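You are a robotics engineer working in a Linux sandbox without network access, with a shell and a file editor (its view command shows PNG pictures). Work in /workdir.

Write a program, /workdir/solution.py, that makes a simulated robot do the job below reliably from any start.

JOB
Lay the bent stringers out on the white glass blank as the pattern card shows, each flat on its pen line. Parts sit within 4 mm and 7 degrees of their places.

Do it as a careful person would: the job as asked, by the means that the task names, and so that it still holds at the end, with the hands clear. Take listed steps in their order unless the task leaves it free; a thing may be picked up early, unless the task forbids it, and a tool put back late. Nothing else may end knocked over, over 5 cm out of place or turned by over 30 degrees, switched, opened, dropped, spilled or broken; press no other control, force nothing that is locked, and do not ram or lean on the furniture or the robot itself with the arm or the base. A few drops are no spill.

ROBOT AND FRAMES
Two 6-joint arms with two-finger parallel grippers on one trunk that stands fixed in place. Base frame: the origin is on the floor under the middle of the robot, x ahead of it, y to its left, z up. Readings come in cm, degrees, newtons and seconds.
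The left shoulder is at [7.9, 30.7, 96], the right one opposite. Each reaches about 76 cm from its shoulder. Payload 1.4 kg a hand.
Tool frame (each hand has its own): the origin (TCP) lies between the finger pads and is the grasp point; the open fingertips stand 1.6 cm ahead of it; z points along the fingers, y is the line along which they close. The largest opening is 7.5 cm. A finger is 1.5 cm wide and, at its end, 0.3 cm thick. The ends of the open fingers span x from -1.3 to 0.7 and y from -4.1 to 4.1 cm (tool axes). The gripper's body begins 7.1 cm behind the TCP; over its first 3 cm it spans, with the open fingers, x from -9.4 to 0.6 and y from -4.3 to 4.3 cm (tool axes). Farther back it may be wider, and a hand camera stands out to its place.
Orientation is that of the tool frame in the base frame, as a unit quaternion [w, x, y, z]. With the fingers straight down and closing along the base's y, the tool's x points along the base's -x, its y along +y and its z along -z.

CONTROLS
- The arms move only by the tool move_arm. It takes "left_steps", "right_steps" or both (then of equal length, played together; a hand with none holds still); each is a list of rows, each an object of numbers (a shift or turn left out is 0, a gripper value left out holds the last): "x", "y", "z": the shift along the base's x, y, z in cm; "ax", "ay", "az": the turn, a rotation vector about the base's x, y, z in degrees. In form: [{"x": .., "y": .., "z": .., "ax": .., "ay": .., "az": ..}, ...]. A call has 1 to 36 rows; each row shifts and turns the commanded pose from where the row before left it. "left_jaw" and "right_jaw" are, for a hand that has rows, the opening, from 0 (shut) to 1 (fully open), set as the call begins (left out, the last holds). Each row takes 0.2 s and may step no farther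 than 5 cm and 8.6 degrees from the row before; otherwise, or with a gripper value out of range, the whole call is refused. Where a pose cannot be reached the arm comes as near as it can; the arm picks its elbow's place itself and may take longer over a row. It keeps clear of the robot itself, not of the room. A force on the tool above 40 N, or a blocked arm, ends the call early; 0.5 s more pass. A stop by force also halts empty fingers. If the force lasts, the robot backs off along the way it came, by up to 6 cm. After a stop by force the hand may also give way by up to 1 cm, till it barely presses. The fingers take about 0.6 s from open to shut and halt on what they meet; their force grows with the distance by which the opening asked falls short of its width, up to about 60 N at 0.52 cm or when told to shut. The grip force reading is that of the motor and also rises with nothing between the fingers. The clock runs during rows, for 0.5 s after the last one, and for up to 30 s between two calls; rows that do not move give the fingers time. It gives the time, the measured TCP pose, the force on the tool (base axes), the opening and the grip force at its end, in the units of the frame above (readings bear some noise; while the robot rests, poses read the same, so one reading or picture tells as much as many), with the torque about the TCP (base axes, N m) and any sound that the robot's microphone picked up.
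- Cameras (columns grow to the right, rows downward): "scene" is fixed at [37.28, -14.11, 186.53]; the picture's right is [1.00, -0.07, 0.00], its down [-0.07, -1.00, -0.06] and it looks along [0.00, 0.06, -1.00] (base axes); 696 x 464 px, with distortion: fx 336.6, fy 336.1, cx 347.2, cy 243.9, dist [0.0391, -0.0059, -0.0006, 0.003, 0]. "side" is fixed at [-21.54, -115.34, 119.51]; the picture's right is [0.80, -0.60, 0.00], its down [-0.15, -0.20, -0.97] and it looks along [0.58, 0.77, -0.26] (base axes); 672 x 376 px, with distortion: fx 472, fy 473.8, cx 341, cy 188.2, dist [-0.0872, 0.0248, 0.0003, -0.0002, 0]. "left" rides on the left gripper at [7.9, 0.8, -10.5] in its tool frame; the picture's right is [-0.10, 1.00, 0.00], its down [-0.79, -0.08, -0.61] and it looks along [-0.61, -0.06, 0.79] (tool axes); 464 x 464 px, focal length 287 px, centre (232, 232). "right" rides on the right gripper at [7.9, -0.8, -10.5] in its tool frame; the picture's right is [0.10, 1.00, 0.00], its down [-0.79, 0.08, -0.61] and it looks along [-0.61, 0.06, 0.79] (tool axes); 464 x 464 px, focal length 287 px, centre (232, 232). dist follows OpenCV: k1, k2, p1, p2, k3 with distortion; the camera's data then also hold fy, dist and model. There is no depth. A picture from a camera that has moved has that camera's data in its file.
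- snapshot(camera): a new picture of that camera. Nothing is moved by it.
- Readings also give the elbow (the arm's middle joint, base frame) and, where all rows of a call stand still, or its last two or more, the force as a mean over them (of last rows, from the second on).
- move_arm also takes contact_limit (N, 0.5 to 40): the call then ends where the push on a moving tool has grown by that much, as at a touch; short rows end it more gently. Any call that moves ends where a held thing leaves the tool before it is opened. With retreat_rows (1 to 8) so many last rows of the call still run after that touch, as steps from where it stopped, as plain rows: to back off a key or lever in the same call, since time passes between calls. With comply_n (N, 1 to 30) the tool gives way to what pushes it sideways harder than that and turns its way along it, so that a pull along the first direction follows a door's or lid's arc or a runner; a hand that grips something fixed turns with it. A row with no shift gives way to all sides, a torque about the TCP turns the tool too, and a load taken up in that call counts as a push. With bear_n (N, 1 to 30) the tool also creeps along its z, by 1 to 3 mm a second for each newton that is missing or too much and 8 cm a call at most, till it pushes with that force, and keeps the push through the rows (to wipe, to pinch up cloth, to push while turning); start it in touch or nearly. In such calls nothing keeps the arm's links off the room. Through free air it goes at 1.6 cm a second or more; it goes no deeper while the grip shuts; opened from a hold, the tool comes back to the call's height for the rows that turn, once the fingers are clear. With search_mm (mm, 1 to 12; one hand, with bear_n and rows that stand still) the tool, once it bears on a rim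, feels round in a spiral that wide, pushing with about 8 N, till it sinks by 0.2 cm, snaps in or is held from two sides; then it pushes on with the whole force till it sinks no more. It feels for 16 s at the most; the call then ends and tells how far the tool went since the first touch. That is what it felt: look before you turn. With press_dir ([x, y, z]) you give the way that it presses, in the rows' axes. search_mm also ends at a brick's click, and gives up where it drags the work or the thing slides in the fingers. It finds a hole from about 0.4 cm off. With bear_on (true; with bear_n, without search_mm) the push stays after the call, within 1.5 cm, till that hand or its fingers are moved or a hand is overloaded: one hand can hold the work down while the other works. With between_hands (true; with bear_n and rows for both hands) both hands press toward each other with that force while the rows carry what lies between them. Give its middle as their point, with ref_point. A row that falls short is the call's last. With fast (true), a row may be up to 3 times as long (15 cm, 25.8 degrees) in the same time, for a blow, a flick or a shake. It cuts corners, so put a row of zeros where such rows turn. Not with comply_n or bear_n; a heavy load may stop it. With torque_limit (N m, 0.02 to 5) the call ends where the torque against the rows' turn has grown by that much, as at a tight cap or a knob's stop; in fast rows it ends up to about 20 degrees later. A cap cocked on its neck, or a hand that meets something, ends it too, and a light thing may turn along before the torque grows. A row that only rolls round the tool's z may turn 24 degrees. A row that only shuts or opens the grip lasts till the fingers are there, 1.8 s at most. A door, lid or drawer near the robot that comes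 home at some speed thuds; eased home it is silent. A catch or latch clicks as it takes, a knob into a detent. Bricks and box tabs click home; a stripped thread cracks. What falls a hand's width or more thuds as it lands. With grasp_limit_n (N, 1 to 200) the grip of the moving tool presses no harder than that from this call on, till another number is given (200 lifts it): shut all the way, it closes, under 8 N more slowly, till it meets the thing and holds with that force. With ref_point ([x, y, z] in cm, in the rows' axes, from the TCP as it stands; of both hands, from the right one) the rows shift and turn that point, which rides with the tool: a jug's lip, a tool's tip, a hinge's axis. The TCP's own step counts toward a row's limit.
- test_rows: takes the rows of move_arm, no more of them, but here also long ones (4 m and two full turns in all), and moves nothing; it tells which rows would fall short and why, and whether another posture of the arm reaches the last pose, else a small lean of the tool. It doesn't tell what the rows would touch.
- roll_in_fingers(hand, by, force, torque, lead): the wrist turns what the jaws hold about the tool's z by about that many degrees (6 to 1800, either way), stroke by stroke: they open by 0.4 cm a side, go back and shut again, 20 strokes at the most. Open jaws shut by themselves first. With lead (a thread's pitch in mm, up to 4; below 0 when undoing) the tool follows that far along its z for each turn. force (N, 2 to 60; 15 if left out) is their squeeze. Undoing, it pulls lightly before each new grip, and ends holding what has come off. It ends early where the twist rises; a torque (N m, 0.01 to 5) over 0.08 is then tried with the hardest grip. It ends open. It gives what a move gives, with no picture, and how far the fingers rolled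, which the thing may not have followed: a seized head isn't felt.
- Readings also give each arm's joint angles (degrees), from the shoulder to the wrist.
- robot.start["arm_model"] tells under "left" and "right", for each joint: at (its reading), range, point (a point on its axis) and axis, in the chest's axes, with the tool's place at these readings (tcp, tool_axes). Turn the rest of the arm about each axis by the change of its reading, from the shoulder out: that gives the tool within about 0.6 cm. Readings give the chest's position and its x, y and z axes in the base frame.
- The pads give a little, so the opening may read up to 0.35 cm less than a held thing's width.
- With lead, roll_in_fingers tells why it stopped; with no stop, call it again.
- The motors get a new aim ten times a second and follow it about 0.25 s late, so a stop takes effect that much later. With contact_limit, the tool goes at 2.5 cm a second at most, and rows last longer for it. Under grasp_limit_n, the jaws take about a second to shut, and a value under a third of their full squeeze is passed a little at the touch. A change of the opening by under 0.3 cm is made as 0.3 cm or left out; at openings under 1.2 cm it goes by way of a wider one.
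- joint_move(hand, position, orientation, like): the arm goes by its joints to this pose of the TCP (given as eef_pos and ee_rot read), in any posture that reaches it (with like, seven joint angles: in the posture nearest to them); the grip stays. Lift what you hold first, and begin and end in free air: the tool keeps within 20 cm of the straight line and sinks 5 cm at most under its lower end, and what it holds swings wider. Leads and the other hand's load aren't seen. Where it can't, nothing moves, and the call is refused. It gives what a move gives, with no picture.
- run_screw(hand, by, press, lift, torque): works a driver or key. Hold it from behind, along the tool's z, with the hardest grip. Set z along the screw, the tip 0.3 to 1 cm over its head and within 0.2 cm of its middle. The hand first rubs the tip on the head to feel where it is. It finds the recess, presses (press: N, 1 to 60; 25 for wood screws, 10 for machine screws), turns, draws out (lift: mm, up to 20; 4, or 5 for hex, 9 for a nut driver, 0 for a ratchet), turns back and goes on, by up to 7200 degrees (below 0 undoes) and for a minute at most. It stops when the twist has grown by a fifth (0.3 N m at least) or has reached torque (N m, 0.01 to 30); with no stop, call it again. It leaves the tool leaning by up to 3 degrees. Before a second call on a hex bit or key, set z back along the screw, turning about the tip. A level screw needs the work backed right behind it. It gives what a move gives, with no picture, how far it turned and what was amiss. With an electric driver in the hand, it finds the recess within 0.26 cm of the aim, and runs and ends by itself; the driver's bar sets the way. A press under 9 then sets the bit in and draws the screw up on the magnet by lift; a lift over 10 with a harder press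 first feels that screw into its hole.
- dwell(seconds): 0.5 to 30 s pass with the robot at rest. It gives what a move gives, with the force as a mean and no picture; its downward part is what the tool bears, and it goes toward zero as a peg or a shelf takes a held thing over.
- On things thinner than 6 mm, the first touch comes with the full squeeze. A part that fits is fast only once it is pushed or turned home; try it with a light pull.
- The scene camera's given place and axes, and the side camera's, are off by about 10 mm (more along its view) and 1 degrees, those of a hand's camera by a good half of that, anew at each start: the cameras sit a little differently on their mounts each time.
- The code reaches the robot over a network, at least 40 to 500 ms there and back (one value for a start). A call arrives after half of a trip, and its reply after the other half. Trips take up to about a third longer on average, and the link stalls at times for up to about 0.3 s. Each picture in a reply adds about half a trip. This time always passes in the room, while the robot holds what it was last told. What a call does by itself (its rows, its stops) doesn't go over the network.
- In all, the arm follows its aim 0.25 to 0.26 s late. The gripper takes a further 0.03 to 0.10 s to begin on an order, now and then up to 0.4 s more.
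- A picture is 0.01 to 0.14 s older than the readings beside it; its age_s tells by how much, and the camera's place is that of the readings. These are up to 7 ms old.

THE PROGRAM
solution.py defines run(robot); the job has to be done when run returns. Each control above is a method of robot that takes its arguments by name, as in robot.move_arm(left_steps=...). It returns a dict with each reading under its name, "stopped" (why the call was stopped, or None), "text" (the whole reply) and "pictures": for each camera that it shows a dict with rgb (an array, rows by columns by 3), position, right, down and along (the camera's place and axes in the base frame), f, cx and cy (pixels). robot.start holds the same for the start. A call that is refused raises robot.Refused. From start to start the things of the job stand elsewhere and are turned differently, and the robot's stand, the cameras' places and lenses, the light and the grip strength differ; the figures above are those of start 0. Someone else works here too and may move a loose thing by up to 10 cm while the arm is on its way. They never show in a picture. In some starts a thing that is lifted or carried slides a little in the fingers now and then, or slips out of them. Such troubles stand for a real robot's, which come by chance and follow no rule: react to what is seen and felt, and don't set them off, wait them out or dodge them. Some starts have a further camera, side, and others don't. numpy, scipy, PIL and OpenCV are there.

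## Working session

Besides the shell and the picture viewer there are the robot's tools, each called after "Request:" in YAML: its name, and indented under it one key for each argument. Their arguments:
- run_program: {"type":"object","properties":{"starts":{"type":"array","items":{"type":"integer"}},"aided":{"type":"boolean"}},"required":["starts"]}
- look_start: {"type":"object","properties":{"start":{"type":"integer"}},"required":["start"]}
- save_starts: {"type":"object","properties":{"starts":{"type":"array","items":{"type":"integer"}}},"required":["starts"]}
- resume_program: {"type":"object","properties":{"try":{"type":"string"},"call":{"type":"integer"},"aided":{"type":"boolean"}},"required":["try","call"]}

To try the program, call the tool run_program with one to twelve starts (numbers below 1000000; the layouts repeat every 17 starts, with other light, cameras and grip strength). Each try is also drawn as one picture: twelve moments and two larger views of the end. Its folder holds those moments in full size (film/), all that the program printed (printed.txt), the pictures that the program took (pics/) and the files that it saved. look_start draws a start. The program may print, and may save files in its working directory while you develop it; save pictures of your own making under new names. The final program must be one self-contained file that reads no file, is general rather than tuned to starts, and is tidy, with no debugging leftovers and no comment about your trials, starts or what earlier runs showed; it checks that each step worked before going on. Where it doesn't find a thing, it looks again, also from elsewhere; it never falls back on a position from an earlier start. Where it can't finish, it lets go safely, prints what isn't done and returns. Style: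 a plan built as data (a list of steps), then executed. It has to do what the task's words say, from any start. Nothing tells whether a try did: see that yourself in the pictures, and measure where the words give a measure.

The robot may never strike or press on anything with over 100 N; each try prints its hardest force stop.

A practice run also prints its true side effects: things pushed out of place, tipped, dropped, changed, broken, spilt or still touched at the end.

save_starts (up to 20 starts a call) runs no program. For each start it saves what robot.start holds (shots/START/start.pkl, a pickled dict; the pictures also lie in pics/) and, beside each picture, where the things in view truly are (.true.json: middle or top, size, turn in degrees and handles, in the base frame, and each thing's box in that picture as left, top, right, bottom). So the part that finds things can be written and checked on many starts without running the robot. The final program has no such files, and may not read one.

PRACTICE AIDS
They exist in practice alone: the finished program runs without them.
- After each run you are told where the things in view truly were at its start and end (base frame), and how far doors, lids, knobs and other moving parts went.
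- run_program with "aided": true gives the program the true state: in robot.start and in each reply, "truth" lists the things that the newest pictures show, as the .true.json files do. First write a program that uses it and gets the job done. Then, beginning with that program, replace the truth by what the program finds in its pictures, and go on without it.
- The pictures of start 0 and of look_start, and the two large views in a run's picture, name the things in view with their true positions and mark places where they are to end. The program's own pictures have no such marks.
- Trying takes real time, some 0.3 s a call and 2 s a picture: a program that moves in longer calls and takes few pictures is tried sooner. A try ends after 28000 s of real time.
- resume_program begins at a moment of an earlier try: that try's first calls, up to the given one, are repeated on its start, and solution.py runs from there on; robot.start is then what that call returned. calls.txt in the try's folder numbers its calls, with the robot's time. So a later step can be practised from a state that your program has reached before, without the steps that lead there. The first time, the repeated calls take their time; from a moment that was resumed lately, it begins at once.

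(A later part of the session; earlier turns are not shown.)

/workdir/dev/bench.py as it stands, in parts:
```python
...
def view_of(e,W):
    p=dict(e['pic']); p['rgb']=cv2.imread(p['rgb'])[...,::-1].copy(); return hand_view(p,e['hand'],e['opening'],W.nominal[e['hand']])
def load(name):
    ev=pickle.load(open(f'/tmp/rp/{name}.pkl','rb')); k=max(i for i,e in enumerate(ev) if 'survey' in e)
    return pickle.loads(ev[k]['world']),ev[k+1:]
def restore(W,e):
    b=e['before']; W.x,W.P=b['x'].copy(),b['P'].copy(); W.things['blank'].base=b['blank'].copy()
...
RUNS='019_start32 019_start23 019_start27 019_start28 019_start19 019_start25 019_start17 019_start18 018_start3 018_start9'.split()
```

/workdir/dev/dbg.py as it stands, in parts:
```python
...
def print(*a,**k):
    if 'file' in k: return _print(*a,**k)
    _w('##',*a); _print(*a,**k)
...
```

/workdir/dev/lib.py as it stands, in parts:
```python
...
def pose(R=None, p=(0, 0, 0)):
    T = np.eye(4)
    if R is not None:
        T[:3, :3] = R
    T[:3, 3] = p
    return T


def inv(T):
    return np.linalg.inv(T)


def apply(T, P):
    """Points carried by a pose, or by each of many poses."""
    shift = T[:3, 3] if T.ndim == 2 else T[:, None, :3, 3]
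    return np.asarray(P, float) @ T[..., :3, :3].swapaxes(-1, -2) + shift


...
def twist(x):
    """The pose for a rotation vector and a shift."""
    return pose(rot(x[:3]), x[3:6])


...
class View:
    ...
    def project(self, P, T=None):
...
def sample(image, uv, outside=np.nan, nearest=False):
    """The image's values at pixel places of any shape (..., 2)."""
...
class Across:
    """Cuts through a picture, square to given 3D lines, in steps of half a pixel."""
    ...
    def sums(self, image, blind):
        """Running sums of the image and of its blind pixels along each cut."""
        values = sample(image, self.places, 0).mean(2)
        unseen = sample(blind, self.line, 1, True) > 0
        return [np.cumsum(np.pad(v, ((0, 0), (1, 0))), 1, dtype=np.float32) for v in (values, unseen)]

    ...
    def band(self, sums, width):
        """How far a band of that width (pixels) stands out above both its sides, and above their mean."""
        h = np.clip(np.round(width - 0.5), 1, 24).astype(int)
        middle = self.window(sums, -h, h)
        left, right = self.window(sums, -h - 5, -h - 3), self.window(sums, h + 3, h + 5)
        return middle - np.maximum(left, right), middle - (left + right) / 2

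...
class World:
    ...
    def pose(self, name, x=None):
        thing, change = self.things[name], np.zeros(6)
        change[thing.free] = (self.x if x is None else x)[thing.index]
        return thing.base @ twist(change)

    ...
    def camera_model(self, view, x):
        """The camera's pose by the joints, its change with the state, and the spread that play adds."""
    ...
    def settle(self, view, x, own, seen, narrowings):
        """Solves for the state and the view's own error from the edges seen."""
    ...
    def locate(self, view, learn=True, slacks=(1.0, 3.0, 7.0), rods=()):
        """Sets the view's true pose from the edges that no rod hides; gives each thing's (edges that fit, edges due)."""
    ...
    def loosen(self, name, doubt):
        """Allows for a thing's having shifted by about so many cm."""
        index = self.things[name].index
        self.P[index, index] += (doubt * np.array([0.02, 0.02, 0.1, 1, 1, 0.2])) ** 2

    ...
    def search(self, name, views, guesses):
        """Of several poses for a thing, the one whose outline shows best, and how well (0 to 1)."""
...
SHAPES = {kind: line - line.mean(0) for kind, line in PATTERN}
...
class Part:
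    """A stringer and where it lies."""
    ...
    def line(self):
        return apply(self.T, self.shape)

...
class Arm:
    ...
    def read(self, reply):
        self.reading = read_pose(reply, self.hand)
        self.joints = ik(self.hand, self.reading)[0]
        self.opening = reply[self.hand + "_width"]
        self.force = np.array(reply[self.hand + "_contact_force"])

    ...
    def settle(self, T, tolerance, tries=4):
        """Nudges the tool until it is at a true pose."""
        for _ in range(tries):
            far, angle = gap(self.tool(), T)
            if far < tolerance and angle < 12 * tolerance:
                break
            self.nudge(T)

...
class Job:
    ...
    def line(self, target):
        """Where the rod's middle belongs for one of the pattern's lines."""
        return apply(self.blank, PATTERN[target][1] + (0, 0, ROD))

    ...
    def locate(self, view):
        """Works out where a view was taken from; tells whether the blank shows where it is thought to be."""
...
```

```bash
cd /workdir/dev && cat > b4.py <<'EOF'
from bench import *
def job(r):
    cv2.setNumThreads(1); W,ev=load(r); out=[]; pen=[]; rod=[]
    for e in ev[:60:2]:
        restore(W,e); v=view_of(e,W); rods=[Part(k,T).line() for k,_,T,_ in e['rods']]
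        fit=W.locate(v,learn=False,rods=rods)
        if fit['blank'][0][1]<60: continue
        E,due=v.seen['blank']; E2=E.copy(); E2[E[:,9]==0,7]*=.01; seen={'blank':(E2,due)}
        W.loosen('blank',.3)
        x,own,_,_=W.settle(v,v.state[0],v.own,seen,(6,6,6)); T=W.camera_model(v,x)[0]@twist(own); B=W.pose('blank',x)
        O=E[E[:,9]==0]; res=((O[:,3:5]-v.project(apply(B,O[:,:3]),T))*O[:,5:7]).sum(1)
        eye=apply(inv(B),T[:3,3]); k=abs(O[:,:2]).argmax(1); sg=np.sign(O[np.arange(len(O)),k]); side=(eye[k]*sg>11.2)
        d=np.linalg.norm(O[:,:3]-eye,axis=1)
        out+=[np.c_[res,side,d]]
        Pn=E[E[:,9]==1]; 
        P,ways=W.things['blank'].pen; P,ways=apply(B,P),ways@B[:3,:3].T; ok=(sample(v.blind,v.project(P,T),1,True)==0)&((P-T[:3,3])@T[:3,2]>3)
        cut=Across(v,P[ok],ways[ok],8,T); l,rs=cut.band(cut.sums(-v.log,v.blind),np.zeros(ok.sum())); pen+=[np.nan_to_num(rs[:,13:20]).max(1)]
        for k,Tb,T_,st in e['rods']:
            if abs(Tb[:2,3]).max()<10 and abs(Tb[2,3]-.1)<.1 and not st:
                p=Part(k,B@Tb); P=apply(p.T,p.samples); ok=(sample(v.hidden,v.project(P,T),1,True)==0)&((P-T[:3,3])@T[:3,2]>3)
                if ok.any():
                    cut=Across(v,P[ok],(p.ways@p.T[:3,:3].T)[ok],8,T); l,rs=cut.band(cut.sums(-v.log,v.hidden),np.zeros(ok.sum())); rod+=[(k,np.nan_to_num(rs[:,11:22]).max(1))]
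    o=np.vstack(out); s=f"{r}"
    for side in (0,1):
        for lo,hi in ((0,20),(20,60)):
            m=(o[:,1]==side)&(o[:,2]>=lo)&(o[:,2]<hi); s+=f" | {np.percentile(o[m,0],[25,50,75]) if m.any() else ''}"
    s+=f"\n    pen {np.percentile(np.concatenate(pen),[10,50,90,98])} rods "+' '.join(f"{k} {np.percentile(np.concatenate([a for q,a in rod if q==k]),[15,50])}" for k in SHAPES if any(q==k for q,_ in rod))
    return s
if __name__=='__main__':
    with Pool(2) as p:
        for s in p.imap(job,RUNS): print(s,flush=True)
EOF
export OMP_NUM_THREADS=1 OPENBLAS_NUM_THREADS=1; time python3 b4.py; cat ../runs/01[89]*/debug.txt | grep -o " sl [0-9.]*" | sort | uniq -c
```

```text
019_start32 | [-0.94 -0.75 -0.57] | [-0.55 -0.28 -0.09] | [0.38 0.43 0.77] | [0.06 0.26 0.46]
    pen [0.06 0.1  0.15 0.19] rods black [0.5  0.79] green [0.26 0.45]
019_start23 | [-0.97 -0.54 -0.22] | [-0.28 -0.13  0.02] | [0.93 1.11 1.3 ] | [0.7  0.79 0.92]
    pen [0.04 0.08 0.15 0.26] rods red [0.28 0.41] green [0.22 0.24] orange [0.2  0.26]
019_start27 | [-1.15 -0.9  -0.67] | [-0.86 -0.68 -0.52] | [0.65 0.8  0.94] | [0.22 0.36 0.52]
    pen [0.09 0.18 0.28 0.35] rods black [1.   1.19] red [0.56 0.74] green [0.53 0.67] orange [0.22 0.44] blue [0.43 0.71]
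019_start28 | [-1.18 -1.   -0.74] | [-0.91 -0.58 -0.38] | [0.31 0.58 0.9 ] | [-0.1   0.12  0.32]
    pen [0.06 0.15 0.25 0.31] rods black [0.94 1.21] red [0.5  0.69] green [0.46 0.69]
019_start19 | [-1.06 -0.75 -0.5 ] | [-0.55 -0.37 -0.11] | [0.68 0.81 1.05] | [1.17 1.23 1.32]
    pen [0.04 0.12 0.2  0.26] rods black [0.65 0.89] red [0.49 0.63] orange [0.24 0.36] blue [0.35 0.6 ]
019_start25 | [-0.99 -0.65 -0.25] | [-0.22 -0.07  0.2 ] | [0.49 0.64 1.82] | [0.08 0.25 1.05]
    pen [0.04 0.07 0.14 0.19] rods black [0.34 0.45] green [0.27 0.32] orange [0.26 0.3 ] blue [0.36 0.43]
019_start17 | [-0.82 -0.66 -0.5 ] | [-0.63 -0.36 -0.12] | [0.89 1.4  1.63] | 
    pen [0.04 0.11 0.19 0.25] rods black [0.67 0.81] red [0.46 0.52] green [0.29 0.48] orange [0.14 0.3 ] blue [0.51 0.56]
019_start18 | [-0.92 -0.73 -0.42] | [-0.89 -0.66 -0.43] | [0.43 0.89 1.24] | [0.55 0.97 1.19]
    pen [0.06 0.14 0.23 0.33] rods black [0.83 1.06] red [0.68 0.74] green [0.43 0.59] orange [0.27 0.42]
018_start3 | [-0.85 -0.57 -0.31] | [-0.58 -0.39 -0.16] | [0.31 0.45 0.63] | [0.34 0.45 0.56]
    pen [0.05 0.09 0.13 0.18] rods black [0.48 0.59] red [0.41 0.49] green [0.27 0.41] blue [0.44 0.54]
018_start9 | [-0.81 -0.53 -0.28] | [-0.64 -0.49 -0.33] | [0.75 0.97 1.19] | [0.66 0.74 1.  ]
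    pen [0.08 0.14 0.2  0.25] rods black [0.72 0.89] red [0.44 0.61] green [0.28 0.49] orange [0.23 0.33] blue [0.56 0.73]
    505  sl 1.0
     18  sl 3.0
     13  sl 7.0
real	0m19.689s
user	0m36.585s
sys	0m0.262s
```

```bash
cd /workdir/dev && cat > s2.py <<'EOF'
import re,glob,sys,numpy as np
np.set_printoptions(precision=2,suppress=True,linewidth=200)
rows=[]
for f in sorted(sum((glob.glob(f'/workdir/runs/{a}*/debug.txt') for a in sys.argv[1:]),[])):
    L=open(f).read().split('\n')
    for a,b in zip(L,L[1:]):
        m=re.search(r'PICK v\d+ (\w+) \[(.*?)\] ->(\w+) (\w+) cost ([\d.]+) open ([\d.]+) pr (\w+)',a)
        n=re.search(r'shut w ([\d.]+) off \[(.*?)\] F \[(.*?)\]',b)
        if m and (n or 'stopped' in b):
            p=np.array(m[2].split(),float); r=np.hypot(p[0]-6,p[1]-(30 if m[4]=='left' else -30))
            rows.append((r,m[7]=='True',float(n[1]) if n else -1,float(n[3].split()[2]) if n else 40,float(n[2].split()[2]) if n else 0,p[2],float(m[5]),f.split('/')[3][4:]+a[:6]+m[1]))
A=np.array([r[:7] for r in rows]); ok=(A[:,2]>.1)&(A[:,2]<.34)
for pr in (1,0):
    for lo,hi in ((0,25),(25,30),(30,35),(35,40),(40,45),(45,50),(50,70)):
        m=(A[:,1]==pr)&(A[:,0]>=lo)&(A[:,0]<hi)
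        if m.any(): print(pr,lo,hi,m.sum(),'fail',(m&~ok).sum(),'Fz',np.percentile(A[m,3],[0,25,50,75,100]),'off',np.percentile(A[m,4],[0,50,100]))
for r,o in zip(rows,ok):
    if not o: print(np.array(r[:7]),r[7])
EOF
python3 s2.py 018 019
```

```text
1 0 25 4 fail 0 Fz [16.  16.  16.5 19.  25. ] off [-0.01  0.07  0.09]
1 25 30 20 fail 10 Fz [10.   16.   25.   27.75 40.  ] off [-0.74  0.    0.13]
1 30 35 18 fail 1 Fz [ 2.   12.   15.   18.75 40.  ] off [-0.16  0.07  0.45]
1 35 40 15 fail 0 Fz [ 5.   8.   9.  12.5 14. ] off [0.02 0.1  0.36]
1 40 45 37 fail 2 Fz [ 1.  5.  8. 10. 12.] off [-0.06  0.09  0.38]
1 45 50 50 fail 6 Fz [ 1.   4.5  7.   8.  12. ] off [-0.15  0.09  0.58]
1 50 70 51 fail 6 Fz [ 0.  5.  7.  9. 12.] off [-0.09  0.12  0.32]
0 25 30 2 fail 0 Fz [0.   0.25 0.5  0.75 1.  ] off [-0.03  0.02  0.07]
0 30 35 4 fail 0 Fz [1. 1. 2. 3. 3.] off [-0.04  0.03  0.08]
0 35 40 4 fail 0 Fz [1.   1.75 2.   2.   2.  ] off [-0.07  0.08  0.21]
0 40 45 6 fail 0 Fz [1.  1.  1.5 2.  3. ] off [-0.02  0.11  0.14]
0 45 50 7 fail 0 Fz [0.  1.5 2.  2.  3. ] off [-0.1   0.09  0.18]
0 50 70 12 fail 0 Fz [0.   1.   1.   2.25 8.  ] off [-0.08  0.07  0.24]
[31.59  1.   -1.   40.    0.   75.    0.5 ] start3[104] red
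[49.35  1.    0.6   2.    0.16 75.9   1.4 ] start3[315] orange
[27.52  1.    0.   31.   -0.74 74.8   1.3 ] start9[211] green
[27.52  1.    0.   27.   -0.54 74.7   1.4 ] start9[350] green
[43.67  1.    0.    7.    0.16 75.9   0.2 ] start17[92] Pgreen
[49.1   1.    0.91  3.    0.58 76.    0.9 ] start17[101] red
[43.47  1.    0.    2.    0.38 75.6   1.  ] start17[340] green
[50.4   1.    0.    7.    0.08 76.    2.4 ] start17[351] red
[47.63  1.    0.03  8.    0.18 75.3   5.  ] start17[550] red
[51.64  1.    0.38  8.   -0.08 74.5   0.8 ] start17[834] orange
[50.81  1.    0.    8.    0.25 75.3   2.5 ] start17[1179]blue
[49.74  1.    0.    4.    0.26 74.9   5.7 ] start19[374] black
[61.28  1.    0.    5.    0.13 74.7   6.1 ] start23[66] Pgreen
[28.76  1.    0.9  25.   -0.03 74.3   0.4 ] start23[84] Pred
[28.74  1.    1.22 25.    0.12 74.1   0.6 ] start23[122] black
[28.65  1.    1.48 26.   -0.04 74.3   0.6 ] start23[408] red
[51.3   1.    0.    0.   -0.09 75.2   3.4 ] start23[482] black
[51.39  1.    0.    1.    0.2  75.2   3.1 ] start23[500] black
[28.15  1.   -1.   40.    0.   75.2   0.3 ] start25[121] red
[25.31  1.   -1.   40.    0.   75.2   0.3 ] start25[460] black
[27.37  1.    1.26 27.    0.03 74.3   0.5 ] start28[137] red
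[49.62  1.    0.6   2.    0.42 75.8   1.5 ] start28[191] orange
[27.39  1.    1.35 30.    0.12 74.2   0.7 ] start28[458] red
[27.39  1.   -1.   40.    0.   74.2   1.3 ] start28[509] red
[48.73  1.    0.58  4.    0.48 75.8   0.9 ] start32[360] orange
```

```bash
cd /workdir/dev; wc -l p*.py; cat build.sh; cat p0_kin.py p1_model.py
```

```text
   171 p0_kin.py
    54 p1_model.py
   142 p2_view.py
   447 p3_world.py
   324 p4_parts.py
   177 p5_arm.py
   277 p6_grasp.py
   541 p7_job.py
    50 probe1.py
    41 probe2.py
    35 probe3.py
    21 probe4.py
  2280 total
#!/bin/bash
# build.sh [extra files]: library -> lib.py ; library + extra -> ../solution.py
cd /workdir/dev; cat p[0-9]_*.py > lib.py; cat lib.py "$@" > ../solution.py
import itertools
import math
from collections import namedtuple
import numpy as np
import cv2
from scipy.optimize import linear_sum_assignment, linprog
from scipy.spatial import cKDTree
from scipy.spatial.transform import Rotation

def note(*a):
    pass


# ---------------------------------------------------------------- geometry


def rot(v):
    return cv2.Rodrigues(np.asarray(v, float))[0]


def rotvec(R):
    return Rotation.from_matrix(R).as_rotvec()


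def rx(a):
    c, s = math.cos(a), math.sin(a)
    return np.array([[1, 0, 0], [0, c, -s], [0, s, c]])


def ry(a):
    c, s = math.cos(a), math.sin(a)
    return np.array([[c, 0, s], [0, 1, 0], [-s, 0, c]])


def rz(a):
    c, s = math.cos(a), math.sin(a)
    return np.array([[c, -s, 0], [s, c, 0], [0, 0, 1]])


def pose(R=None, p=(0, 0, 0)):
    T = np.eye(4)
    if R is not None:
        T[:3, :3] = R
    T[:3, 3] = p
    return T


def inv(T):
    return np.linalg.inv(T)


def apply(T, P):
    """Points carried by a pose, or by each of many poses."""
    shift = T[:3, 3] if T.ndim == 2 else T[:, None, :3, 3]
    return np.asarray(P, float) @ T[..., :3, :3].swapaxes(-1, -2) + shift


def shifted(T, d):
    T = T.copy()
    T[..., :3, 3] += d
    return T


def raised(T, height):
    return shifted(T, np.multiply.outer(height, (0, 0, 1.0)))


def twist(x):
    """The pose for a rotation vector and a shift."""
    return pose(rot(x[:3]), x[3:6])


def poses_of(R, p):
    T = np.tile(np.eye(4), (len(R), 1, 1))
    T[:, :3, :3], T[:, :3, 3] = R, p
    return T


def between(a, b, t):
    """The pose at the share t of the straight way from a to b."""
    return pose(rot(t * rotvec(b[:3, :3] @ a[:3, :3].T)) @ a[:3, :3], (1 - t) * a[:3, 3] + t * b[:3, 3])


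def gap(a, b):
    """How far two poses lie apart, in cm and in degrees."""
    return np.linalg.norm(a[:3, 3] - b[:3, 3]), math.degrees(np.linalg.norm(rotvec(b[:3, :3] @ a[:3, :3].T)))


def adjoint(T):
    """Carries a small turn and shift from the frame T to the world's origin."""
    R = T[:3, :3]
    return np.block([[R, np.zeros((3, 3))], [np.cross(T[:3, 3], R.T).T, R]])


def unit(v):
    return np.asarray(v, float) / (np.linalg.norm(v) + 1e-12)


def units(V):
    return V / (np.linalg.norm(V, axis=-1, keepdims=True) + 1e-12)


def wrap(a):
    return (a + np.pi) % (2 * np.pi) - np.pi


# -------------------------------------------------------------- kinematics

DOWN = np.diag([-1.0, 1.0, -1.0])
SIDE = {"left": 1, "right": -1}
UPPER, FORE, FORE_UP, WRIST, HAND, CRANK = 26.4, 24.5, 6.0, 7.4, 16.63, 4.4
LIMITS = {hand: np.radians([yaw, (-88, 118), (-88, 85), (-178, -2), (-88, 88), (-118, 118)])
          for hand, yaw in (("left", (-173, 148)), ("right", (-148, 173)))}


def links(hand, a):
    """Points on the six joint axes, the axes, and the tool's pose."""
    p0 = np.array([6.0, 30.0 * SIDE[hand], 96.0])
    R0 = rz(a[0])
    p1 = p0 + 2.0 * R0[:, 0]
    p2 = p1 + UPPER * (R0 @ ry(a[1]))[:, 2]
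    p3 = p2 + R0 @ ry(a[1] + a[2]) @ (FORE, 0, FORE_UP)
    R3 = R0 @ ry(a[1] + a[2] + a[3])
    p4 = p3 - WRIST * R3[:, 2]
    R5 = R3 @ rx(a[4]) @ rz(a[5])
    tool = pose(R5 @ DOWN, p4 + R5 @ (-CRANK, 0, -HAND))
    return (np.array([p0, p1, p2, p3, p4, p4]),
            np.array([R0[:, 2], R0[:, 1], R0[:, 1], R0[:, 1], R3[:, 0], R5[:, 2]]), tool)


def fk(hand, a):
    return links(hand, a)[2]


def ik(hand, T):
    """Joint angles for one or many tool poses, and how far (radians) they stay from the nearest limit."""
    R5 = T[..., :3, :3] @ DOWN
    x, y, z = (T[..., :3, 3] + R5 @ (CRANK, 0, HAND) - (6.0, 30.0 * SIDE[hand], 96.0)).T
    yaw = np.arctan2(y, x)
    across = np.cos(yaw) * R5[..., 1, :].T - np.sin(yaw) * R5[..., 0, :].T
    side, roll = -np.arcsin(np.clip(across[2], -1, 1)), np.arctan2(across[0], across[1])
    pitch = np.arctan2(np.cos(yaw) * R5[..., 0, 2] + np.sin(yaw) * R5[..., 1, 2], R5[..., 2, 2])
    r, z = np.hypot(x, y) - 2.0 + WRIST * np.sin(pitch), z + WRIST * np.cos(pitch)
    fore = math.hypot(FORE, FORE_UP)
    beyond = np.hypot(r, z) - (UPPER + fore - 0.001)
    d = np.maximum(np.hypot(r, z) - np.maximum(beyond, 0), 3.0)
    shoulder = np.arctan2(r, z) - np.arccos((UPPER ** 2 + d * d - fore ** 2) / (2 * UPPER * d))
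    slope = np.arctan2(z - UPPER * np.cos(shoulder), r - UPPER * np.sin(shoulder))
    elbow = math.atan2(FORE_UP, FORE) - slope - shoulder
    a = np.array([yaw, shoulder, elbow, pitch - shoulder - elbow, side, roll]).T
    low, high = LIMITS[hand].T
    return a, np.minimum(np.minimum(a - low, high - a).min(-1), -0.08 * beyond)


def gravity_torques(hand, a):
    """The torque (N m) that the arm's own weight puts on each joint."""
    points, axes, tool = links(hand, a)
    places = np.array([(points[1] + points[2]) / 2, (points[2] + points[3]) / 2, (points[3] + points[4]) / 2,
                       apply(tool, (-CRANK, 0, -15)), apply(tool, (-3.5, 0, -9))])
    arms = places[None] - points[:, None]
    turning = arms[..., 0] * axes[:, 1:2] - arms[..., 1] * axes[:, 0:1]
    return np.triu(turning * (1.47, 0.98, 0.47, 0.4, 0.7), -1).sum(1) * 0.0981


ZEROED = {hand: np.radians([-2.4 * s, 28.2, 3.6, -33.3, -5 * s, -3.3 * s]) for hand, s in SIDE.items()}
ZEROED_LOAD = {hand: gravity_torques(hand, a) for hand, a in ZEROED.items()}


def added_load(hand, a):
    """The joints' load beyond that of the posture in which the arm reads its tool's place truly."""
    return gravity_torques(hand, a) - ZEROED_LOAD[hand]


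# ------------------------------------------------- the things of the job

TABLE, TABLE_FRONT, TABLE_BACK, TABLE_HALF = 74.0, 18.3, 26.0, 54.5
IN_FRONT = np.array([42.0, -8.0])
ROD = 0.1
BLANK_HALF, BLANK_THICK = 11.2, 0.6
MAT_HALF, MAT_THICK = 13.0, 0.2
SLAB_HALF, SLAB_THICK, RIB_HEIGHT = (11.2, 10.8), 1.0, 0.7
RIBS = [[(x, 0, 0.3, 9.5) for x in (-8.5, -4.7, -0.9, 3.8, 8.6)],
        [(x, 0, 0.3, 9.5) for x in (-9.1, -6.6, -4.1)] + [(x, -4.75, 0.3, 5.25) for x in (0, 3.6)]
        + [(5.0, y, 4.0, 0.2) for y in (3.18, 3.98, 7.98, 8.78)]]
CARD_HALF, CARD_HEIGHT, CARD_LEAN = 21.0, 29.7, math.radians(15)


def flat(points, z=0.0):
    points = np.asarray(points, float)
    return np.c_[points, np.full(len(points), z)]


def rectangle(hx, hy, z=0.0, centre=(0, 0)):
    """Closed outline, anticlockwise."""
    return flat(np.array([[hx, hy], [-hx, hy], [-hx, -hy], [hx, -hy], [hx, hy]]) + centre, z)


def pen_lines():
    """The pattern of the card in the blank's frame: (kind, polyline)."""
    lines = []
    for quarter in range(4):
        turn = rz(quarter * np.pi / 2)
        for kind, c in (("black", 3.6), ("red", 6.0)):
            lines.append((kind, flat([[10.4, c], [c, c], [c, 10.4]]) @ turn.T))
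    for s in (1, -1):
        lines.append(("green", s * flat([[-1.4, 10.4], [-1.4, 5.8], [1.4, 5.8], [1.4, 10.4]])))
        lines.append(("orange", s * flat([[-2, -4], [-2, 2.2], [0.4, 2.2]])))
        lines.append(("blue", s * flat([[-10.4, 1], [-8.8, -1], [-7.2, 1], [-5.6, -1], [-4, 1]])))
    return lines


PATTERN = pen_lines()


def along_lines(lines, step, margin):
    """Evenly spaced points on polylines, with their directions and the number of their leg."""
    points, ways, legs = [], [], []
    for line in lines:
        for a, b in zip(line, line[1:]):
            length = np.linalg.norm(b - a)
            t = np.linspace(margin, length - margin, max(2, round((length - 2 * margin) / step) + 1))
            points.append(a + t[:, None] * unit(b - a))
            ways.append(np.tile(unit(b - a), (len(t), 1)))
            legs.append(np.full(len(t), len(legs)))
    return np.vstack(points), np.vstack(ways), np.concatenate(legs)
```

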